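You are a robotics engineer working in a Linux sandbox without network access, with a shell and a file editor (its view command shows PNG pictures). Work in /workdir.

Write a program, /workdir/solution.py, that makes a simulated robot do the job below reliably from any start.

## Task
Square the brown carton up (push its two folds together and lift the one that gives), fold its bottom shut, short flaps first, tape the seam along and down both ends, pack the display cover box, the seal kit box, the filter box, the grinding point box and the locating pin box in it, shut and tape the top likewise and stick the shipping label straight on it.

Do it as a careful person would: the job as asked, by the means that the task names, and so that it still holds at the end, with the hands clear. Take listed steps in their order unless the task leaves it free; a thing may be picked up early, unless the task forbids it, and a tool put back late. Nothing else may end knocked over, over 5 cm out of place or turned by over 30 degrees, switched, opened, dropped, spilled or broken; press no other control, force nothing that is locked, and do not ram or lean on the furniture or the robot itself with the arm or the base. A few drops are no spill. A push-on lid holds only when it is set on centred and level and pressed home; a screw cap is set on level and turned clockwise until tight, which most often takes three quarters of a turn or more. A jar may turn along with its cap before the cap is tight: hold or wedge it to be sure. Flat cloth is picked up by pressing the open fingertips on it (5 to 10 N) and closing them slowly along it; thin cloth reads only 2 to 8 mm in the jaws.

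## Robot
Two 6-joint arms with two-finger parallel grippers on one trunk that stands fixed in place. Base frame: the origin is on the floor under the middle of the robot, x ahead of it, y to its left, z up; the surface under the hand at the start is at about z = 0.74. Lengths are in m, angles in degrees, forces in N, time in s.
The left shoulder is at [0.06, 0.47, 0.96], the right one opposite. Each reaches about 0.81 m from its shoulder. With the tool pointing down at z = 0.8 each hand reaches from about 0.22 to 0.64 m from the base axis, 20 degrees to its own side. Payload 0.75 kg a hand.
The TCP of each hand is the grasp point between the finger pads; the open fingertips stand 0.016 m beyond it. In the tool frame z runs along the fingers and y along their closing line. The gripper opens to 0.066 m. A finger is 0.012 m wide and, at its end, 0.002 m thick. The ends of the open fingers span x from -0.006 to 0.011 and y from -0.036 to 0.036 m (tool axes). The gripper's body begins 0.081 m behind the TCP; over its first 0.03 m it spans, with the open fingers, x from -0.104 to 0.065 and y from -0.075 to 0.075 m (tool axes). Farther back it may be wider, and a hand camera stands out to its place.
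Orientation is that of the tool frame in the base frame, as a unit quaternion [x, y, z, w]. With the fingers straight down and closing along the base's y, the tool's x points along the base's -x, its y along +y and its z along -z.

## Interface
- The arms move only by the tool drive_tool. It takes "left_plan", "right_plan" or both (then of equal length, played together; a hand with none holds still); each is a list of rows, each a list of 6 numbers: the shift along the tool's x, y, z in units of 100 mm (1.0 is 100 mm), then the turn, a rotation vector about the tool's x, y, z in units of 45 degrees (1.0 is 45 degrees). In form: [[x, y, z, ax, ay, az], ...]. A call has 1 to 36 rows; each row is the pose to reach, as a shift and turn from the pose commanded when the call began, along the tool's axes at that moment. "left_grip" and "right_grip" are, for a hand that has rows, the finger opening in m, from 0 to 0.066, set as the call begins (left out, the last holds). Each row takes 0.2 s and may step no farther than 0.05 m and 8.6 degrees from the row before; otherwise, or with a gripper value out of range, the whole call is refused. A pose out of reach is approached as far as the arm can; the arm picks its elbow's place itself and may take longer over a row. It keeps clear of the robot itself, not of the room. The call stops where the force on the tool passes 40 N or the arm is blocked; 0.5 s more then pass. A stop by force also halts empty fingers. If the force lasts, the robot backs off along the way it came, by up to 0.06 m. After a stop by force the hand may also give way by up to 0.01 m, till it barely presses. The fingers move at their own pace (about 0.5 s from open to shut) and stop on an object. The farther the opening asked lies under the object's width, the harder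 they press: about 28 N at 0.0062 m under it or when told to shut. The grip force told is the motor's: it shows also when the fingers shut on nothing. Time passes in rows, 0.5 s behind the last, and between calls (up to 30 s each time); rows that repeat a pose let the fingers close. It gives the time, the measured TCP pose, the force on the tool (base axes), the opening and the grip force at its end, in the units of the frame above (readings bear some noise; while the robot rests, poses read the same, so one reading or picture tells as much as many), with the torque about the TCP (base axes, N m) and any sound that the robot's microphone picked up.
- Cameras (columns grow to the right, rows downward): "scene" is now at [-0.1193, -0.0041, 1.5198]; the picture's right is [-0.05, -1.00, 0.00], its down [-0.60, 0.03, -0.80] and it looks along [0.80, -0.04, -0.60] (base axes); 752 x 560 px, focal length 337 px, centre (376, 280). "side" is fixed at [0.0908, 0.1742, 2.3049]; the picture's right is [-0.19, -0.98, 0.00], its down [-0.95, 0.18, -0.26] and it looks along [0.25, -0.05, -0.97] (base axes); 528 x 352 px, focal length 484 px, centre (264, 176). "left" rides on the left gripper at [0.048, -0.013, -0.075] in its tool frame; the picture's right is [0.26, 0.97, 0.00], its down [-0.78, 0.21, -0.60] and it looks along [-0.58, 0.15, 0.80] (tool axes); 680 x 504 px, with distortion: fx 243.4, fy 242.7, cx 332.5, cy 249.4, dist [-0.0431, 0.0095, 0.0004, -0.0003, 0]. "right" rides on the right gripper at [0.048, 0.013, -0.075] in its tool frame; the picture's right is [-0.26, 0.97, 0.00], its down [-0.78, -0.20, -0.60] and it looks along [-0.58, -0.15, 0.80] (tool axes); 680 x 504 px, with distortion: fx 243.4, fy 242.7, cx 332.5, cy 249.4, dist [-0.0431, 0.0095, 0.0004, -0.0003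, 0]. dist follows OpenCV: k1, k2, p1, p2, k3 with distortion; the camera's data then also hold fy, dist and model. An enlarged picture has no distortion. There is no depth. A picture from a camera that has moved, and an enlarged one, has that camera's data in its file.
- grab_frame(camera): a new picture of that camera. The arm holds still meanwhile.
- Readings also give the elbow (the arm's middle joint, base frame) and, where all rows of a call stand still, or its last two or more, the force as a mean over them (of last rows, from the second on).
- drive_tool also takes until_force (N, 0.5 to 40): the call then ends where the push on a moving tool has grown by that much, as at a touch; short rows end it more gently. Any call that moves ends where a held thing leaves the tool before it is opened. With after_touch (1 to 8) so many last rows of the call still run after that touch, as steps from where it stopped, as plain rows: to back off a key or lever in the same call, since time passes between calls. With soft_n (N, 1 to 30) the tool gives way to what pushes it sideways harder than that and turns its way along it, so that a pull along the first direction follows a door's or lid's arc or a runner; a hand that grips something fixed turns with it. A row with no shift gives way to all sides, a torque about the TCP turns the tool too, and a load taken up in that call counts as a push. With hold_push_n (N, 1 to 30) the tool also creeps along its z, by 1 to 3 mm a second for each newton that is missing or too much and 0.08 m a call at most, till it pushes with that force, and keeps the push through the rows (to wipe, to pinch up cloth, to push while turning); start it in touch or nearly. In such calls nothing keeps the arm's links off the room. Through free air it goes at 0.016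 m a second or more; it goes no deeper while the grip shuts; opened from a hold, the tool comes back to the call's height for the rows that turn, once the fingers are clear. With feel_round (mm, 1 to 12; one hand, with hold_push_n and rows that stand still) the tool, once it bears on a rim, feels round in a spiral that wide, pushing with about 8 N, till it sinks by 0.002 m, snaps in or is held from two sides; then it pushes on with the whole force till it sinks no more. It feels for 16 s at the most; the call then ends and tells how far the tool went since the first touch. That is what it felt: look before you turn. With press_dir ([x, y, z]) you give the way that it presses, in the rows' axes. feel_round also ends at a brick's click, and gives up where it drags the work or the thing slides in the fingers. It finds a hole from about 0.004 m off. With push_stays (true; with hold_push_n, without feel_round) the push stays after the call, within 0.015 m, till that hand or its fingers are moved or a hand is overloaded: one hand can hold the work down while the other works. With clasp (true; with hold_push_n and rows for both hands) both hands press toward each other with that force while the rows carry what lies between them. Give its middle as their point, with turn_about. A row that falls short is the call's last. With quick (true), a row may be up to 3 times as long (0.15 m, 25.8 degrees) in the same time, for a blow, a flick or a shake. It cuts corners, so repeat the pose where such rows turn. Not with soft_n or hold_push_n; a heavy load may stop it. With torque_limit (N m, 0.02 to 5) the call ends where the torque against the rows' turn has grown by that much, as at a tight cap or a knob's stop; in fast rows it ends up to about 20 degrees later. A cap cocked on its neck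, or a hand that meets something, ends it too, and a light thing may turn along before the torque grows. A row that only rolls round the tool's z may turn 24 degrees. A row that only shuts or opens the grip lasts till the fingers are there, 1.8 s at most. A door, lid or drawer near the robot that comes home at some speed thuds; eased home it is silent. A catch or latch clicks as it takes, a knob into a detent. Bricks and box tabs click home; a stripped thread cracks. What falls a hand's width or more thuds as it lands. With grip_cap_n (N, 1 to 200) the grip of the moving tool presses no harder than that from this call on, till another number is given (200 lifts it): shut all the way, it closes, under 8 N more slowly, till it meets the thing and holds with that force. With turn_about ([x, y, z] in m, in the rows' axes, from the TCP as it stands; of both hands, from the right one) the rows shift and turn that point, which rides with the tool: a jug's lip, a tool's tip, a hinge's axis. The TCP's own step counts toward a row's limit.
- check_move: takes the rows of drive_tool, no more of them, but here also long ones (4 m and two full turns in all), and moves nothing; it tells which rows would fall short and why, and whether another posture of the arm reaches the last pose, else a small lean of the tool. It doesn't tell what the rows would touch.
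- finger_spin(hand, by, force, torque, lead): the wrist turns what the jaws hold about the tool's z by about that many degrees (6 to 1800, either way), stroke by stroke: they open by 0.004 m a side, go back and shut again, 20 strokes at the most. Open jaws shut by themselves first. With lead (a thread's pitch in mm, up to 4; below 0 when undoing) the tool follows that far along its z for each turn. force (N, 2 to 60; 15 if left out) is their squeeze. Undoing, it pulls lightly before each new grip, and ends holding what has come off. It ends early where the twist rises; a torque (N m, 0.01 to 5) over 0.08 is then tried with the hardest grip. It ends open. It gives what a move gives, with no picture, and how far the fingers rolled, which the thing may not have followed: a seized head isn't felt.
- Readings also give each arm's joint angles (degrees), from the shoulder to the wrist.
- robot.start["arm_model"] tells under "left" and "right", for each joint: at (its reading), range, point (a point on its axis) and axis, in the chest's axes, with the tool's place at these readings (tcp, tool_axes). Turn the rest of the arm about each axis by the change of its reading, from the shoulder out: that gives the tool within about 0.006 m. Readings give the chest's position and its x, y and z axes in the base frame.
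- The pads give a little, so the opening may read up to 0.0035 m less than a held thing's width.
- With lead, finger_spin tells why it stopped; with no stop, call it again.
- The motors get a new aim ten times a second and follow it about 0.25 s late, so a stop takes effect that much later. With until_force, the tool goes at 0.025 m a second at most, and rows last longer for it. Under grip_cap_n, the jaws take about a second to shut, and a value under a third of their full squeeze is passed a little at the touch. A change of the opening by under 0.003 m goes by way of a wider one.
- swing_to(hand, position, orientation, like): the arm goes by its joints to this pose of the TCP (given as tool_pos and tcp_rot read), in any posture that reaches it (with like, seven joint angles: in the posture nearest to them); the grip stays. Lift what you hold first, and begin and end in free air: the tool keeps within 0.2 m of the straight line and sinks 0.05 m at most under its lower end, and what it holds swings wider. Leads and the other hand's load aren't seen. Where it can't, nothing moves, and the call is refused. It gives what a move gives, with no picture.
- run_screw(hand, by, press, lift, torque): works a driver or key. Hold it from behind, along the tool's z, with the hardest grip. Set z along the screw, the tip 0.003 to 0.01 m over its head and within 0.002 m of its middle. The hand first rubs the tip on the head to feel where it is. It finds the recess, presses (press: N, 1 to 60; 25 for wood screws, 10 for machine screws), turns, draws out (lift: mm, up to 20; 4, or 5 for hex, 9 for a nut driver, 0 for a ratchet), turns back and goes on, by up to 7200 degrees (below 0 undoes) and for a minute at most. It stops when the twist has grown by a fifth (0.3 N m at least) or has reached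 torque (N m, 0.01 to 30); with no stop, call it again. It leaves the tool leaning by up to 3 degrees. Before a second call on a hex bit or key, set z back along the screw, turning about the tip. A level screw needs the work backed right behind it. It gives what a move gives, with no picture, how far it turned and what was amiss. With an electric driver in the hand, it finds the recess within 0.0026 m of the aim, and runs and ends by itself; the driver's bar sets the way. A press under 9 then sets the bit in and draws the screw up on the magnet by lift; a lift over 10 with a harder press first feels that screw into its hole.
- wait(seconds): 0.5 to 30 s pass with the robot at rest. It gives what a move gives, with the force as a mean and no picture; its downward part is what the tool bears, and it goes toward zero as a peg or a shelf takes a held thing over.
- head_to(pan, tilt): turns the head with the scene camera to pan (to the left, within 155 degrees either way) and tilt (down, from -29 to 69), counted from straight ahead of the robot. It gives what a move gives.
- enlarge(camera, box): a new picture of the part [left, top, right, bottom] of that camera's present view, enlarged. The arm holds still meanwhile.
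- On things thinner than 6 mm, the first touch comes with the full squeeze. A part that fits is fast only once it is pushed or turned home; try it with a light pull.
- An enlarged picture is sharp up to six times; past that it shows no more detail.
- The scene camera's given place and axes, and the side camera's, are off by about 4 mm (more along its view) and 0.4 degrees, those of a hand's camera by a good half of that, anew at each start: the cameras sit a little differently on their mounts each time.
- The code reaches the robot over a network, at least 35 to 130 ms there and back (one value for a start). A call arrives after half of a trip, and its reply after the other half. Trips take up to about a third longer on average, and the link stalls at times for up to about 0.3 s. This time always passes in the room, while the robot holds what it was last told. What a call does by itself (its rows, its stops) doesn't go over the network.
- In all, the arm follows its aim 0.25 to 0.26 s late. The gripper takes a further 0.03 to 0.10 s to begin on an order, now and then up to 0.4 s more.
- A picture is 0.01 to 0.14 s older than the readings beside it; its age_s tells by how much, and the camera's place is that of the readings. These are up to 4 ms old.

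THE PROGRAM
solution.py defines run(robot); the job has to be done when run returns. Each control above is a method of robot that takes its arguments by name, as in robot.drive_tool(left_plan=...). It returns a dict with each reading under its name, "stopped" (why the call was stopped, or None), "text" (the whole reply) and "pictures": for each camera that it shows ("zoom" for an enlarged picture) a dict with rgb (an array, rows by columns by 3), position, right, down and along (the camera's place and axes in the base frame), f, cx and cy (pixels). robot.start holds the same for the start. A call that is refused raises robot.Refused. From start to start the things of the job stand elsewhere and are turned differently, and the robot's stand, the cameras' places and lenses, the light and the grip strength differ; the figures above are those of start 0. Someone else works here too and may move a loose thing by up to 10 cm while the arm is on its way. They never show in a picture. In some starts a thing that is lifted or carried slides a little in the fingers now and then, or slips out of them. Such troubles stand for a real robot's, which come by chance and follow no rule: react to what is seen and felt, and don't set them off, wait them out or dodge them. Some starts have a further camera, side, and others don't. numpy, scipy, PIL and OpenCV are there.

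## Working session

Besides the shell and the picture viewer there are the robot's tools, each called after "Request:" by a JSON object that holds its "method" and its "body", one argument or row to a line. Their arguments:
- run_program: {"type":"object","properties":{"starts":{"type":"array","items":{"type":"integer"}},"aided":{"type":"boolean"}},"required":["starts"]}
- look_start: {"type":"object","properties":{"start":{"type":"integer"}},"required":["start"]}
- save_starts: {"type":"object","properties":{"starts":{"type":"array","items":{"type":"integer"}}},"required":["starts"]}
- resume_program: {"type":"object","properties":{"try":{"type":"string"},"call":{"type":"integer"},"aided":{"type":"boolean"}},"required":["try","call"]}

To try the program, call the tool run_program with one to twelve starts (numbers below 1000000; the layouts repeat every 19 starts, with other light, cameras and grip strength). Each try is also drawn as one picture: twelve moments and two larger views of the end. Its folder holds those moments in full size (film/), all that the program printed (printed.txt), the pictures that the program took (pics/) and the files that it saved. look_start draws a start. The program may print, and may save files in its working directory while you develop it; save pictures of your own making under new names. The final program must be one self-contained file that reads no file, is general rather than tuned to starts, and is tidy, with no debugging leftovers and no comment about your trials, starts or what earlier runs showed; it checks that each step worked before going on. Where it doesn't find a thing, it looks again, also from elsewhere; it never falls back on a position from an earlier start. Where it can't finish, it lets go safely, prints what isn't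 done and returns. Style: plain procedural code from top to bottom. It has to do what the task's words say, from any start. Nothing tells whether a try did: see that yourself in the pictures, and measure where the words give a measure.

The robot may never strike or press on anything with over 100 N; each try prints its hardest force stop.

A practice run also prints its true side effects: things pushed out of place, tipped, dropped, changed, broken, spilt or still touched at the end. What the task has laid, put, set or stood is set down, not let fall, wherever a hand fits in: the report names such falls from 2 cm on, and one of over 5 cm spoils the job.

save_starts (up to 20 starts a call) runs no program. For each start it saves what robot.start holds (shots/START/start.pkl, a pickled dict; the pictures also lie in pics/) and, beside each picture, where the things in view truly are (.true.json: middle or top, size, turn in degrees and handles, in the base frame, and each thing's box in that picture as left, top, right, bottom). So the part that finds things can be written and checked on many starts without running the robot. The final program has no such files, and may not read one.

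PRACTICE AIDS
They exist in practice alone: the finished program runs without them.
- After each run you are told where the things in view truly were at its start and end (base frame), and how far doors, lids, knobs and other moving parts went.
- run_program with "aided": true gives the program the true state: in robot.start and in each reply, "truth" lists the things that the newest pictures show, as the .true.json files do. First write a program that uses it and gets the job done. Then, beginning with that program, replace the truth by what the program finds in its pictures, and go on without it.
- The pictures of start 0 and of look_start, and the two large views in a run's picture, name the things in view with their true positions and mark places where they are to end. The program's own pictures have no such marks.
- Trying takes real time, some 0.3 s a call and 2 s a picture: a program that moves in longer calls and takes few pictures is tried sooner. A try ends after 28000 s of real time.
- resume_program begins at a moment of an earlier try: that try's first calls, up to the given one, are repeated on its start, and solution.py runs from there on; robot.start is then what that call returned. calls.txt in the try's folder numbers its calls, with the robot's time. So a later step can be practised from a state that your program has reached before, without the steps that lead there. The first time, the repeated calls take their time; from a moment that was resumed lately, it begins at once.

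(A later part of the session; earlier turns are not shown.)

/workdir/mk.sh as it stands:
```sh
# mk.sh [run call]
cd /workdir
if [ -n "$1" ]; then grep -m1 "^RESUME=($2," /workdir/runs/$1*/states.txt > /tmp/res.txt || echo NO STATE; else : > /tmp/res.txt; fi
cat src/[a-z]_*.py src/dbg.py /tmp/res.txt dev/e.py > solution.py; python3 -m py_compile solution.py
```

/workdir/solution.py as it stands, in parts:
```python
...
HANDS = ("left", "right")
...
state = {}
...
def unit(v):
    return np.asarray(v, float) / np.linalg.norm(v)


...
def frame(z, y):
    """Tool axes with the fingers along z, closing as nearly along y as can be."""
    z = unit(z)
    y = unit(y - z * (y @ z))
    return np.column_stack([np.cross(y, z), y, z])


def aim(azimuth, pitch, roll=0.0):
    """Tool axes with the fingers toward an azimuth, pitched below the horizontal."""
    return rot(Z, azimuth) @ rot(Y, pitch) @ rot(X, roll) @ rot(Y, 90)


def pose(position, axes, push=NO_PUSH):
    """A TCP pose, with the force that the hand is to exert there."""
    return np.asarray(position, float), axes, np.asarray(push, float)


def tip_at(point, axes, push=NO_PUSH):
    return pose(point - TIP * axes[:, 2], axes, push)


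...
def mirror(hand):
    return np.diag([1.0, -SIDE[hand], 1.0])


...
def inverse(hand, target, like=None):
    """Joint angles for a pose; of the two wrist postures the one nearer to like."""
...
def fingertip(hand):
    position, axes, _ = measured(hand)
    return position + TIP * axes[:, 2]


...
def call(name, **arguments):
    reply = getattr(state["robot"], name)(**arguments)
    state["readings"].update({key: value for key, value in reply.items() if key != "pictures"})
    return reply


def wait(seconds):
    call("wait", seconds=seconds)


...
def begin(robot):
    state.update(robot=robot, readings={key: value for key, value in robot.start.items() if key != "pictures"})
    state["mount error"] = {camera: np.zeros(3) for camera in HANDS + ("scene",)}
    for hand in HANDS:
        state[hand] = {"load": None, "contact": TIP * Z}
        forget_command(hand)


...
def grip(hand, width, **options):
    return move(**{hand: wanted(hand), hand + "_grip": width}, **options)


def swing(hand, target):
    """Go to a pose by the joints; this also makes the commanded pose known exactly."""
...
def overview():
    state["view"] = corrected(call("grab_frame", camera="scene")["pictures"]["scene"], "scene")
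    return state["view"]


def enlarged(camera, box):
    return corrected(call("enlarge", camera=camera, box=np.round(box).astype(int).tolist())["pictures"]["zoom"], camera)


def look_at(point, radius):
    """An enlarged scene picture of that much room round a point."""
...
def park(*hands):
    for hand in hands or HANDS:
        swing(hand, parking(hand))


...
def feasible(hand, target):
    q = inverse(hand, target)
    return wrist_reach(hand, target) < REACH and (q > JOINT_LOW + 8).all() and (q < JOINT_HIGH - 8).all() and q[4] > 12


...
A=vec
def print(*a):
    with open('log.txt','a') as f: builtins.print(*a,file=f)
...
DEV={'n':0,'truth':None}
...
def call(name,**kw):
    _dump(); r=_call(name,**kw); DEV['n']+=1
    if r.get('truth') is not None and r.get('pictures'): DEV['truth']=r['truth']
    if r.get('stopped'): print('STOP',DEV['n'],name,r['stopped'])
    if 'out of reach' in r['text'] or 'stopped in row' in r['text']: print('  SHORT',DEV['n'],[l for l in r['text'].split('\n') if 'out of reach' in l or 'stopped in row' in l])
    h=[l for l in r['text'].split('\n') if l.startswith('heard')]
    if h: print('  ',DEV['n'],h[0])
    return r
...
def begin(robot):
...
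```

View /tmp/a.png

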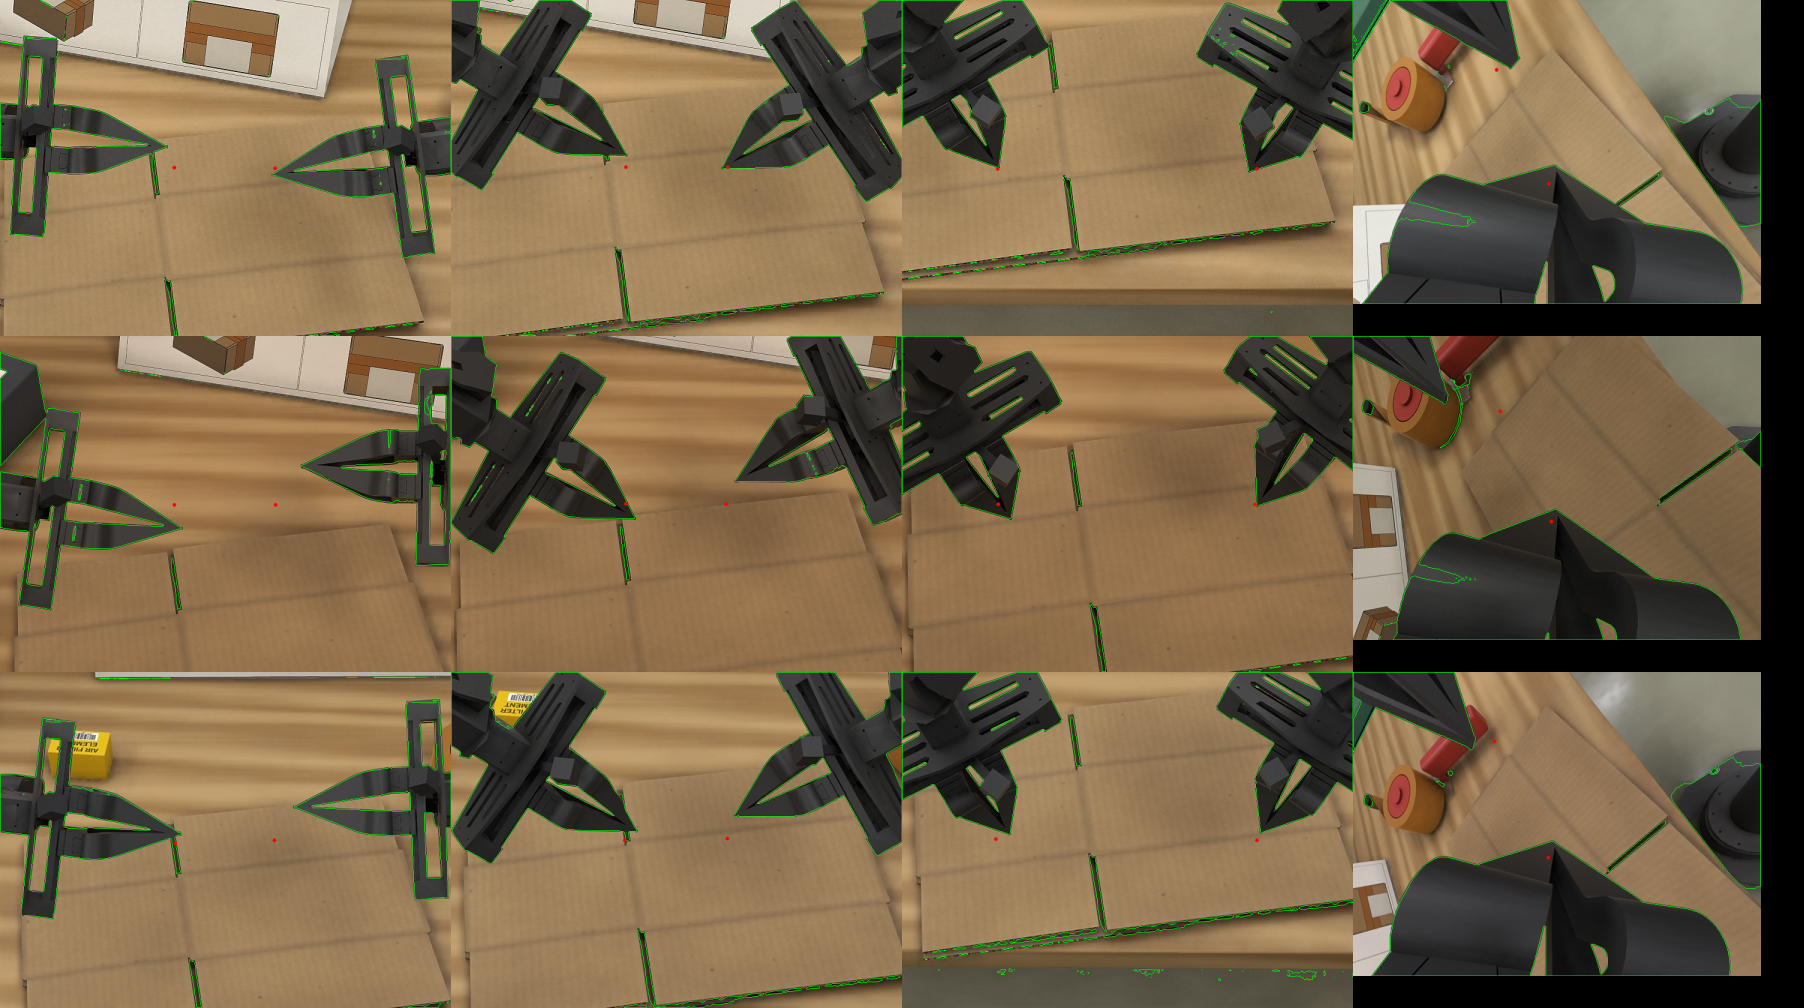

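```bash
cd /workdir; cat > dev/e.py <<'E'
def keep(tag,pic):
    with open('data.pkl','ab') as f: pickle.dump((tag,pic,{k:v for k,v in state['readings'].items() if k not in('text','arm_model')},DEV['truth']),f)
    return pic
def postures(eye):
    rnd=np.random.default_rng(1); out=[]
    while len(out)<22:
        tip=A(rnd.uniform(.28,.5),-rnd.uniform(.06,.42),rnd.uniform(.87,1.0)); f=aim(rnd.uniform(-10,190),rnd.uniform(5,90))[:,2]
        ray=unit(tip-eye); g=eye+ray*(0.74-eye[2])/ray[2]
        if abs(f@ray)>0.7 or not 0.33<g[0]<0.62 or g[1]<-0.6 or f[1]<-0.2: continue
        P=[tip_at(tip,frame(f,s*np.cross(f,ray))) for s in (1,-1)]; P=min(P,key=lambda p:abs(inverse('right',p)[5]))
        if feasible('right',P) and inverse('right',P)[4]>20: out.append(P)
    return sorted(out,key=lambda p:inverse('right',p)[3])
def run(robot):
    begin(robot); call('head_to',pan=0,tilt=48); park(); v=keep('over',overview())
    keep('flat',look_at(A(0.41,0.05,0.74),0.22)); keep('gun',look_at(A(0.45,-0.33,0.76),0.19))
    keep('left1',look_at(A(0.40,0.43,0.76),0.16)); keep('left2',look_at(A(0.60,0.38,0.78),0.16))
    grip('left',0); grip('right',0); M=mirror('left')
    for k,P in enumerate(postures(A(-.13,0,1.5))):
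        swing('right',P); swing('left',pose(M@P[0],M@P[1]@M)); wait(0.5)
        for h in HANDS: keep('tip %s %d'%(h,k),look_at(fingertip(h),0.1))
        if k%2==0:
            for h in HANDS: keep('hand %s %d'%(h,k),enlarged(h,(0,0,680,504)))
E
./mk.sh; python3 - <<'E'
exec(open('/workdir/solution.py').read())
import builtins
for P in postures(A(-.13,0,1.5)): builtins.print(P[0].round(2),inverse('right',P).round())
E
```

```text
[ 0.35 -0.11  0.9 ] [  54.   10.  132. -164.   21.  -60.]
[ 0.32 -0.25  0.94] [ 38.   3. 109.   2.  71.  64.]
[ 0.29 -0.3   1.01] [ 31. -10. 112.   8.  83.  64.]
[ 0.36 -0.42  0.92] [  1.  16. 104.  12.  92.  34.]
[ 0.34 -0.07  0.97] [49. 27. 70. 14. 82. 63.]
[ 0.35 -0.27  1.01] [26.  5. 95. 15. 89. 54.]
[ 0.31 -0.37  0.99] [  9.  10. 101.  18. 110.  43.]
[ 0.3  -0.41  0.95] [ -3.   6. 114.  20.  96.  34.]
[ 0.34 -0.09  0.92] [43. 29. 80. 26. 77. 55.]
[ 0.37 -0.42  0.96] [ -7.  13. 102.  27.  96.  31.]
[ 0.34 -0.17  0.9 ] [33. 22. 98. 30. 72. 47.]
[ 0.4  -0.11  0.96] [35. 37. 60. 31. 95. 53.]
[ 0.31 -0.24  1.  ] [ 28. -17. 127.  33.  50.  64.]
[ 0.42 -0.08  0.91] [34. 38. 69. 38. 76. 47.]
[ 0.46 -0.26  0.92] [ 12.  50.  57.  42. 116.  42.]
[ 0.45 -0.28  0.91] [  9.  50.  60.  43. 118.  40.]
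[ 0.31 -0.21  0.94] [ 23.  11. 113.  48.  73.  38.]
[ 0.32 -0.42  0.89] [-28.  20. 133.  56.  87.  -8.]
[ 0.38 -0.37  0.93] [-16.  28. 117.  65.  98.  -3.]
[ 0.42 -0.08  0.93] [26. 47. 68. 69. 92. 32.]
[ 0.31 -0.2   0.89] [ 18.  19. 126.  72.  69.  12.]
[ 0.29 -0.37  0.9 ] [-19.  -8. 158.  78.  60.  -7.]
```

Request:
{"method": "run_program", "body": {
  "starts": [5,3],
  "aided": true
}}

```text
start 5: the program crashed; ended at 36 s after 36 calls; force stops 0; side effects: none; picture: runs/052_start5/film.png
truly, at the start (base frame, m): brown carton middle [0.395, 0.077, 0.742], turned -82.0 degrees; display cover box middle [0.472, 0.318, 0.752], turned -164.0 degrees; brown carton inside top [0.351, 0.07, 0.818], turned -82.0 degrees; seal kit box middle [0.377, 0.444, 0.752], turned 110.0 degrees; filter box middle [0.346, 0.322, 0.758], turned 103.0 degrees; grinding point box middle [0.402, 0.533, 0.751], turned 24.0 degrees; locating pin box middle [0.341, -0.448, 0.754], turned -9.0 degrees; shipping label middle [0.682, 0.29, 0.815], turned -117.0 degrees; brown carton back bottom flap middle [0.328, -0.084, 0.751], turned to 0.0 degrees (shut 90.0, open 0.0); brown carton back wall middle [0.416, -0.072, 0.751], turned to 178.0 degrees (shut 90.0, open 0.0); brown carton front bottom flap middle [0.307, 0.064, 0.742], turned to 0.0 degrees (shut 90.0, open 0.0); brown carton left bottom flap middle [0.306, 0.099, 0.748], turned to 0.0 degrees (shut 90.0, open 0.0); brown carton left wall middle [0.39, 0.111, 0.748], turned to 2.0 degrees (shut 90.0, open 0.0); brown carton back top flap middle [0.504, -0.059, 0.751], turned to 0.0 degrees (shut 90.0, open 0.0); brown carton front top flap middle [0.483, 0.09, 0.742], turned to 0.0 degrees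 (shut 90.0, open 0.0); brown carton left top flap middle [0.474, 0.124, 0.748], turned to 0.0 degrees (shut 90.0, open 0.0)
truly, at the end (base frame, m): brown carton middle [0.395, 0.077, 0.742], turned -82.0 degrees; display cover box middle [0.472, 0.318, 0.752], turned -164.0 degrees; brown carton inside top [0.351, 0.07, 0.818], turned -82.0 degrees; seal kit box middle [0.377, 0.444, 0.752], turned 110.0 degrees; filter box middle [0.346, 0.322, 0.758], turned 103.0 degrees; grinding point box middle [0.402, 0.533, 0.751], turned 24.0 degrees; locating pin box middle [0.341, -0.448, 0.754], turned -9.0 degrees; shipping label middle [0.682, 0.29, 0.815], turned -117.0 degrees; brown carton back bottom flap middle [0.328, -0.084, 0.751], turned to 0.0 degrees (shut 90.0, open 0.0); brown carton back wall middle [0.416, -0.072, 0.751], turned to 178.0 degrees (shut 90.0, open 0.0); brown carton front bottom flap middle [0.307, 0.064, 0.742], turned to 0.0 degrees (shut 90.0, open 0.0); brown carton back top flap middle [0.504, -0.059, 0.751], turned to 0.0 degrees (shut 90.0, open 0.0); brown carton left bottom flap middle [0.306, 0.099, 0.748], turned to 0.0 degrees (shut 90.0, open 0.0); brown carton left wall middle [0.39, 0.111, 0.748], turned to 2.0 degrees (shut 90.0, open 0.0); brown carton front top flap middle [0.483, 0.09, 0.742], turned to 0.0 degrees (shut 90.0, open 0.0); brown carton left top flap middle [0.474, 0.124, 0.748], turned to 0.0 degrees (shut 90.0, open 0.0)
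truly, parts that move: brown carton back bottom flap turns from 90 (shut) to 0 (open) degrees: 0 at the start, 0 to 0 on the way, 0 at the end; brown carton back wall turns from 90 (shut) to 0 (open) degrees: 178 at the start, 178 to 178 on the way, 178 at the end; brown carton front bottom flap turns from 90 (shut) to 0 (open) degrees: 0 at the start, 0 to 0 on the way, 0 at the end; brown carton left bottom flap turns from 90 (shut) to 0 (open) degrees: 0 at the start, 0 to 0 on the way, 0 at the end; brown carton left wall turns from 90 (shut) to 0 (open) degrees: 2 at the start, 2 to 2 on the way, 2 at the end; brown carton back top flap turns from 90 (shut) to 0 (open) degrees: 0 at the start, 0 to 0 on the way, 0 at the end; brown carton front top flap turns from 90 (shut) to 0 (open) degrees: 0 at the start, 0 to 0 on the way, 0 at the end; brown carton left top flap turns from 90 (shut) to 0 (open) degrees: 0 at the start, 0 to 0 on the way, 0 at the end
Traceback (most recent call last):
  File "solution.py", line 1107, in run
    swing('right',P); swing('left',pose(M@P[0],M@P[1]@M)); wait(0.5)
                      ~~~~~^^^^^^^^^^^^^^^^^^^^^^^^^^^^^^
  File "solution.py", line 302, in swing
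    stopped = call("swing_to", hand=hand, position=arm["command"][0].tolist(),
              ~~~~^^^^^^^^^^^^^^^^^^^^^^^^^^^^^^^^^^^^^^^^^^^^^^^^^^^^^^^^^^^^
  File "solution.py", line 1016, in call
    _dump(); r=_call(name,**kw); DEV['n']+=1
               ~~~~~^^^^^^^^^^^
  File "solution.py", line 191, in call
    reply = getattr(state["robot"], name)(**arguments)
Refused: it found no way there; nothing moved

start 3: the program crashed; ended at 35 s after 36 calls; force stops 0; side effects: none; picture: runs/052_start3/film.png
truly, at the start (base frame, m): brown carton middle [0.462, 0.083, 0.742], turned -81.0 degrees; display cover box middle [0.542, 0.396, 0.752], turned 148.0 degrees; brown carton inside top [0.418, 0.076, 0.818], turned -81.0 degrees; seal kit box middle [0.595, 0.288, 0.752], turned -13.0 degrees; filter box middle [0.68, 0.16, 0.758], turned 85.0 degrees; grinding point box middle [0.583, 0.532, 0.751], turned -148.0 degrees; locating pin box middle [0.517, -0.459, 0.754], turned -40.0 degrees; shipping label middle [0.709, 0.371, 0.815], turned -80.0 degrees; brown carton back bottom flap middle [0.396, -0.079, 0.751], turned to 0.0 degrees (shut 90.0, open 0.0); brown carton back wall middle [0.484, -0.065, 0.751], turned to 178.0 degrees (shut 90.0, open 0.0); brown carton front bottom flap middle [0.374, 0.07, 0.742], turned to 0.0 degrees (shut 90.0, open 0.0); brown carton left bottom flap middle [0.373, 0.105, 0.748], turned to 0.0 degrees (shut 90.0, open 0.0); brown carton left wall middle [0.456, 0.118, 0.748], turned to 2.0 degrees (shut 90.0, open 0.0); brown carton back top flap middle [0.572, -0.052, 0.751], turned to 0.0 degrees (shut 90.0, open 0.0); brown carton left top flap middle [0.54, 0.13, 0.748], turned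 to 0.0 degrees (shut 90.0, open 0.0); brown carton front top flap middle [0.55, 0.096, 0.742], turned to 0.0 degrees (shut 90.0, open 0.0)
truly, at the end (base frame, m): brown carton middle [0.462, 0.083, 0.742], turned -81.0 degrees; display cover box middle [0.542, 0.396, 0.752], turned 148.0 degrees; brown carton inside top [0.418, 0.076, 0.818], turned -81.0 degrees; seal kit box middle [0.595, 0.288, 0.752], turned -13.0 degrees; filter box middle [0.68, 0.16, 0.758], turned 85.0 degrees; grinding point box middle [0.583, 0.532, 0.751], turned -148.0 degrees; locating pin box middle [0.517, -0.459, 0.754], turned -40.0 degrees; shipping label middle [0.709, 0.371, 0.815], turned -80.0 degrees; brown carton back bottom flap middle [0.396, -0.079, 0.751], turned to 0.0 degrees (shut 90.0, open 0.0); brown carton back wall middle [0.484, -0.065, 0.751], turned to 178.0 degrees (shut 90.0, open 0.0); brown carton front bottom flap middle [0.374, 0.07, 0.742], turned to 0.0 degrees (shut 90.0, open 0.0); brown carton left bottom flap middle [0.373, 0.105, 0.748], turned to 0.0 degrees (shut 90.0, open 0.0); brown carton left wall middle [0.456, 0.118, 0.748], turned to 2.0 degrees (shut 90.0, open 0.0); brown carton back top flap middle [0.572, -0.052, 0.751], turned to 0.0 degrees (shut 90.0, open 0.0); brown carton front top flap middle [0.55, 0.096, 0.742], turned to 0.0 degrees (shut 90.0, open 0.0); brown carton left top flap middle [0.54, 0.13, 0.748], turned to 0.0 degrees (shut 90.0, open 0.0)
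truly, parts that move: brown carton back bottom flap turns from 90 (shut) to 0 (open) degrees: 0 at the start, 0 to 0 on the way, 0 at the end; brown carton back wall turns from 90 (shut) to 0 (open) degrees: 178 at the start, 178 to 178 on the way, 178 at the end; brown carton front bottom flap turns from 90 (shut) to 0 (open) degrees: 0 at the start, 0 to 0 on the way, 0 at the end; brown carton left bottom flap turns from 90 (shut) to 0 (open) degrees: 0 at the start, 0 to 0 on the way, 0 at the end; brown carton left wall turns from 90 (shut) to 0 (open) degrees: 2 at the start, 2 to 2 on the way, 2 at the end; brown carton back top flap turns from 90 (shut) to 0 (open) degrees: 0 at the start, 0 to 0 on the way, 0 at the end; brown carton left top flap turns from 90 (shut) to 0 (open) degrees: 0 at the start, 0 to 0 on the way, 0 at the end; brown carton front top flap turns from 90 (shut) to 0 (open) degrees: 0 at the start, 0 to 0 on the way, 0 at the end
Traceback (most recent call last):
  File "solution.py", line 1107, in run
    swing('right',P); swing('left',pose(M@P[0],M@P[1]@M)); wait(0.5)
                      ~~~~~^^^^^^^^^^^^^^^^^^^^^^^^^^^^^^
  File "solution.py", line 302, in swing
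    stopped = call("swing_to", hand=hand, position=arm["command"][0].tolist(),
              ~~~~^^^^^^^^^^^^^^^^^^^^^^^^^^^^^^^^^^^^^^^^^^^^^^^^^^^^^^^^^^^^
  File "solution.py", line 1016, in call
    _dump(); r=_call(name,**kw); DEV['n']+=1
               ~~~~~^^^^^^^^^^^
  File "solution.py", line 191, in call
    reply = getattr(state["robot"], name)(**arguments)
Refused: it found no way there; nothing moved
```

```bash
cd /workdir; ls; wc -l src/*.py dev/*.py; cat mk.sh show.sh; cat src/a_core.py src/b_dims.py
```

```text
__pycache__
dev
last.sh
mk.sh
mont.py
pics
runs
shots
show.sh
solution.py
src
start0
  308 src/a_core.py
    6 src/b_dims.py
  313 src/c_see.py
   49 src/d_turn.py
   89 src/dbg.py
   88 src/e_flaps.py
  108 src/f_tape.py
  127 src/g_pack.py
   11 dev/chk.py
   22 dev/e.py
   13 dev/fit3.py
   13 dev/fit4.py
   19 dev/fitk.py
    9 dev/fitk2.py
    7 dev/gunlib.py
   95 dev/kin.py
  173 dev/lib0.py
   32 dev/t1.py
   31 dev/util.py
 1513 total
# mk.sh [run call]
cd /workdir
if [ -n "$1" ]; then grep -m1 "^RESUME=($2," /workdir/runs/$1*/states.txt > /tmp/res.txt || echo NO STATE; else : > /tmp/res.txt; fi
cat src/[a-z]_*.py src/dbg.py /tmp/res.txt dev/e.py > solution.py; python3 -m py_compile solution.py
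# show.sh cols scale [runs back]
for d in $(/workdir/last.sh ${3:-1}); do echo $d; cat $d/log.txt 2>/dev/null | sed 's/ [a-zA-Z]*f=-*0\.[0-9]//g'; tail -c 1500 $d/printed.txt; done
d=$(/workdir/last.sh); cd $d/pics; python3 /workdir/mont.py /tmp/a.png ${1:-3} ${2:-0.8} $(ls *.png | grep -v ^000 | grep -v scene)
"""Square a flat carton, tape its bottom, pack five boxes, tape its top and label it."""
import cv2
import numpy as np
from scipy import ndimage, optimize
from scipy.spatial.transform import Rotation

X, Y, Z = np.eye(3)
NO_PUSH = np.zeros(3)
HANDS = ("left", "right")
SIDE = {"left": 1.0, "right": -1.0}
TABLE = 0.74
TIP = 0.016                      # fingertips beyond the TCP

state = {}


class Trouble(Exception):
    """A step did not work and the job cannot go on."""


# ---------------------------------------------------------------- geometry

def vec(*values):
    return np.array(values, float)


def unit(v):
    return np.asarray(v, float) / np.linalg.norm(v)


def sin(degrees):
    return np.sin(np.radians(degrees))


def cos(degrees):
    return np.cos(np.radians(degrees))


def heading(v):
    return np.degrees(np.arctan2(v[1], v[0]))


def level(degrees):
    return vec(cos(degrees), sin(degrees), 0)


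def wrap(degrees, period=360):
    return (degrees + period / 2) % period - period / 2


def rot(axis, degrees):
    return Rotation.from_rotvec(unit(axis) * np.radians(degrees)).as_matrix()


def angle_between(a, b):
    return np.degrees(Rotation.from_matrix(a.T @ b).magnitude())


def frame(z, y):
    """Tool axes with the fingers along z, closing as nearly along y as can be."""
    z = unit(z)
    y = unit(y - z * (y @ z))
    return np.column_stack([np.cross(y, z), y, z])


def aim(azimuth, pitch, roll=0.0):
    """Tool axes with the fingers toward an azimuth, pitched below the horizontal."""
    return rot(Z, azimuth) @ rot(Y, pitch) @ rot(X, roll) @ rot(Y, 90)


def pose(position, axes, push=NO_PUSH):
    """A TCP pose, with the force that the hand is to exert there."""
    return np.asarray(position, float), axes, np.asarray(push, float)


def tip_at(point, axes, push=NO_PUSH):
    return pose(point - TIP * axes[:, 2], axes, push)


def shifted(start, shift, push=NO_PUSH):
    return pose(start[0] + shift, start[1], push)


def turned(start, centre, turn, shift=0.0):
    return pose(centre + shift + turn @ (start[0] - centre), turn @ start[1], turn @ start[2])


def blend(a, b, k):
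    turn = Rotation.from_matrix(a[1].T @ b[1]).as_rotvec()
    return a[0] + k * (b[0] - a[0]), a[1] @ Rotation.from_rotvec(k * turn).as_matrix(), a[2] + k * (b[2] - a[2])


# ---------------------------------------------------------------- the arms

SHOULDER = vec(0.06, -0.47, 0.96)
UPPER_ARM, FOREARM, WRIST_TO_TCP = vec(0.0595, 0, 0.3), 0.3, 0.1997
JOINT_LOW, JOINT_HIGH = vec(-175, -104, 2, -175, -105, -175), vec(175, 70, 178, 175, 126, 175)
STIFFNESS = vec(78, 260, 210, 70, 130, 25)          # N m / rad
SAG, SAG_PER_LEVER = vec(0, -0.3, 0.6, 0, 0, 0), vec(0, -2.65, 0, -2.6, -1.8, 0)
FRICTION, FRICTION_PER_LEVER = vec(0.26, 0, 0.42, 0.19, 0.16, 0.3), vec(0, 1.5, 0, 0, 0, 0)
FLANGE = rot(Y, 90)
REACH = 0.575                                       # shoulder to wrist, elbow still bent


def mirror(hand):
    return np.diag([1.0, -SIDE[hand], 1.0])


def forward(hand, q):
    """TCP position and axes for six joint angles, and each joint's place and axis."""
    m = mirror(hand)
    place, axes, joints = SHOULDER, np.eye(3), []
    links = (0 * X, UPPER_ARM, FOREARM * X, 0 * X, 0 * X, WRIST_TO_TCP * X)
    for axis, angle, link in zip((Z, Y, Y, X, Y, X), q - vec(0, 0, 90, 0, 0, 0), links):
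        joints.append((m @ place, -SIDE[hand] * m @ axes @ axis))
        axes = axes @ rot(axis, angle)
        place = place + axes @ link
    return m @ place, m @ axes @ FLANGE @ m, joints


def wrist_reach(hand, target):
    return np.linalg.norm(target[0] - WRIST_TO_TCP * target[1][:, 2] - mirror(hand) @ SHOULDER)


def within_reach(hand, target):
    """The pose, leaned about its fingertips toward the shoulder as far as the arm needs."""
    tip = target[0] + TIP * target[1][:, 2]
    axis = np.cross(-target[1][:, 2], mirror(hand) @ SHOULDER - tip)
    for lean in range(60):
        leaned = tip_at(tip, rot(axis, lean) @ target[1], target[2])
        if wrist_reach(hand, leaned) < REACH:
            break
    return leaned


def easy_line(hand, point, line):
    """Of a line's two directions, the one that twists the wrist less."""
    return line if np.cross(Z, point - mirror(hand) @ SHOULDER) @ line > 0 else -line


def inverse(hand, target, like=None):
    """Joint angles for a pose; of the two wrist postures the one nearer to like."""
    m = mirror(hand)
    axes = m @ target[1] @ m
    wrist = m @ target[0] - WRIST_TO_TCP * axes[:, 2] - SHOULDER
    upper = np.linalg.norm(UPPER_ARM)
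    span = np.clip(np.linalg.norm(wrist), 0.05, upper + FOREARM - 1e-4)
    rise = np.arctan2(wrist[2], np.hypot(wrist[0], wrist[1]))
    upper_rise = np.degrees(rise + np.arccos((upper ** 2 + span ** 2 - FOREARM ** 2) / (2 * upper * span)))
    fore_rise = np.degrees(rise - np.arccos((FOREARM ** 2 + span ** 2 - upper ** 2) / (2 * FOREARM * span)))
    shoulder = np.degrees(np.arctan2(UPPER_ARM[2], UPPER_ARM[0])) - upper_rise
    w = (rot(Z, heading(wrist)) @ rot(Y, -fore_rise)).T @ axes @ FLANGE.T
    roll, bend, twist = np.degrees([np.arctan2(w[1, 0], -w[2, 0]), np.arccos(np.clip(w[0, 0], -1, 1)),
                                    np.arctan2(w[0, 1], w[0, 2])])
    if like is not None and abs(wrap(roll - like[3])) > 90:
        roll, bend, twist = wrap(roll + 180), -bend, wrap(twist + 180)
    return vec(heading(wrist), shoulder, 90 - fore_rise - shoulder, roll, bend, twist)


def torques(joints, point, force):
    return np.array([np.cross(point - place, force) @ axis for place, axis in joints])


def joint_angles(hand):
    return np.delete(state["readings"][hand + "_joint angles"], 2)


def measured(hand):
    readings = state["readings"]
    return pose(readings[hand + "_tool_pos"], Rotation.from_quat(readings[hand + "_tcp_rot"]).as_matrix())


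def fingertip(hand):
    position, axes, _ = measured(hand)
    return position + TIP * axes[:, 2]


def wanted(hand):
    return state[hand]["want"]


def opening(hand):
    return state["readings"][hand + "_grip_width"]


def felt(hand):
    return np.array(state["readings"][hand + "_force"])


def call(name, **arguments):
    reply = getattr(state["robot"], name)(**arguments)
    state["readings"].update({key: value for key, value in reply.items() if key != "pictures"})
    return reply


def wait(seconds):
    call("wait", seconds=seconds)


def forget_command(hand):
    """Take the pose that the hand is in as the commanded one."""
    here = measured(hand)
    state[hand].update(want=here, command=here, goal=joint_angles(hand), way=np.zeros(6), trim=np.zeros(6))


def begin(robot):
    state.update(robot=robot, readings={key: value for key, value in robot.start.items() if key != "pictures"})
    state["mount error"] = {camera: np.zeros(3) for camera in HANDS + ("scene",)}
    for hand in HANDS:
        state[hand] = {"load": None, "contact": TIP * Z}
        forget_command(hand)


def command_for(hand, arm, target):
    """The pose to command so that the soft joints come to rest at target; updates arm."""
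    q = inverse(hand, target, arm["goal"])
    position, axes, joints = forward(hand, q)
    lever = torques(joints, position, Z)
    goal = q + np.degrees(torques(joints, position + axes @ arm["contact"], target[2]) / STIFFNESS)
    arm["way"] = np.clip(arm["way"] + wrap(goal - arm["goal"]) / 0.15, -1, 1)
    arm["trim"] = arm["trim"] * np.exp(-np.linalg.norm(target[0] - arm["want"][0]) / 0.25)
    q = goal + arm["trim"] - SAG - SAG_PER_LEVER * lever + arm["way"] * (FRICTION + FRICTION_PER_LEVER * abs(lever))
    if arm["load"]:
        weight, centre = arm["load"]
        q = q + np.degrees(torques(joints, position + axes @ centre, weight * Z) / STIFFNESS)
    arm.update(want=target, goal=goal, command=pose(*forward(hand, q)[:2]))


def subdivide(paths, step, turn):
    """Cut paths of equal length into rows that are played together."""
    rows = []
    for i in range(1, len(next(iter(paths.values())))):
        parts = max(max(np.linalg.norm(path[i][0] - path[i - 1][0]) / step,
                        angle_between(path[i][1], path[i - 1][1]) / turn,
                        np.linalg.norm(path[i][2] - path[i - 1][2]) / 6, 1) for path in paths.values())
        for k in np.linspace(0, 1, int(np.ceil(parts - 1e-6)) + 1)[1:]:
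            rows.append({hand: blend(path[i - 1], path[i], k) for hand, path in paths.items()})
    return rows


def move(left=None, right=None, step=0.035, turn=7.0, **options):
    """Lead one or both hands through a pose or a list of poses. Returns why it stopped, or None."""
    paths = {hand: [wanted(hand)] + (path if isinstance(path, list) else [path])
             for hand, path in zip(HANDS, (left, right)) if path is not None}
    length = max(map(len, paths.values()))
    paths = {hand: path + path[-1:] * (length - len(path)) for hand, path in paths.items()}
    arms, rows = {hand: state[hand] for hand in paths}, []
    for targets in subdivide(paths, step, turn):
        before, arms = arms, {hand: dict(arm) for hand, arm in arms.items()}
        for hand in arms:
            command_for(hand, arms[hand], targets[hand])
        commands = subdivide({hand: [before[hand]["command"], arms[hand]["command"]] for hand in arms}, 0.049, 8.5)
        rows += [{hand: dict(arms[hand], command=command[hand]) for hand in arms} for command in commands]
    while rows:
        batch, rows = rows[:36], rows[36:]
        plans = {}
        for hand in paths:
            position, axes, _ = state[hand]["command"]
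            plans[hand + "_plan"] = [
                np.r_[axes.T @ (row[hand]["command"][0] - position) / 0.1,
                      Rotation.from_matrix(axes.T @ row[hand]["command"][1]).as_rotvec(degrees=True) / 45].tolist()
                for row in batch]
        stopped = call("drive_tool", **plans, **options)["stopped"]
        if stopped:
            for hand in paths:
                forget_command(hand)
            return stopped
        state.update(batch[-1])
    return None


def move_both(poses, **options):
    """Like move, for a list of {hand: pose}."""
    return move(**{hand: [each[hand] for each in poses] for hand in poses[0]}, **options)


def settle(*hands, tolerance=0.002):
    """Take out what is left between the wanted and the measured pose of free hands."""
    off = [hand for hand in hands if np.linalg.norm(measured(hand)[0] - wanted(hand)[0]) > tolerance]
    for hand in off:
        arm = state[hand]
        error = wrap(arm["goal"] - inverse(hand, measured(hand), arm["goal"]))
        arm.update(trim=arm["trim"] + error, way=np.clip(arm["way"] + error / 0.15, -1, 1))
    if off:
        move(**{hand: wanted(hand) for hand in off})


def shift(hand, by, **options):
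    return move(**{hand: shifted(wanted(hand), by)}, **options)


def grip(hand, width, **options):
    return move(**{hand: wanted(hand), hand + "_grip": width}, **options)


def swing(hand, target):
    """Go to a pose by the joints; this also makes the commanded pose known exactly."""
    q = inverse(hand, target)
    arm = dict(state[hand], goal=joint_angles(hand), trim=np.zeros(6))
    arm.update(way=np.sign(q - arm["goal"]), goal=q)
    command_for(hand, arm, target)
    stopped = call("swing_to", hand=hand, position=arm["command"][0].tolist(),
                   orientation=Rotation.from_matrix(arm["command"][1]).as_quat().tolist(),
                   like=np.insert(q, 2, 0).tolist())["stopped"]
    state[hand] = arm
    if stopped:
        forget_command(hand)
    return stopped


# ---------------------------------------------------------------- the carton

LENGTH, WIDTH, HEIGHT = 0.227, 0.1575, 0.103        # outside, squared up
LONG_FLAP, SHORT_FLAP, CARD = 0.076, 0.066, 0.0035
```

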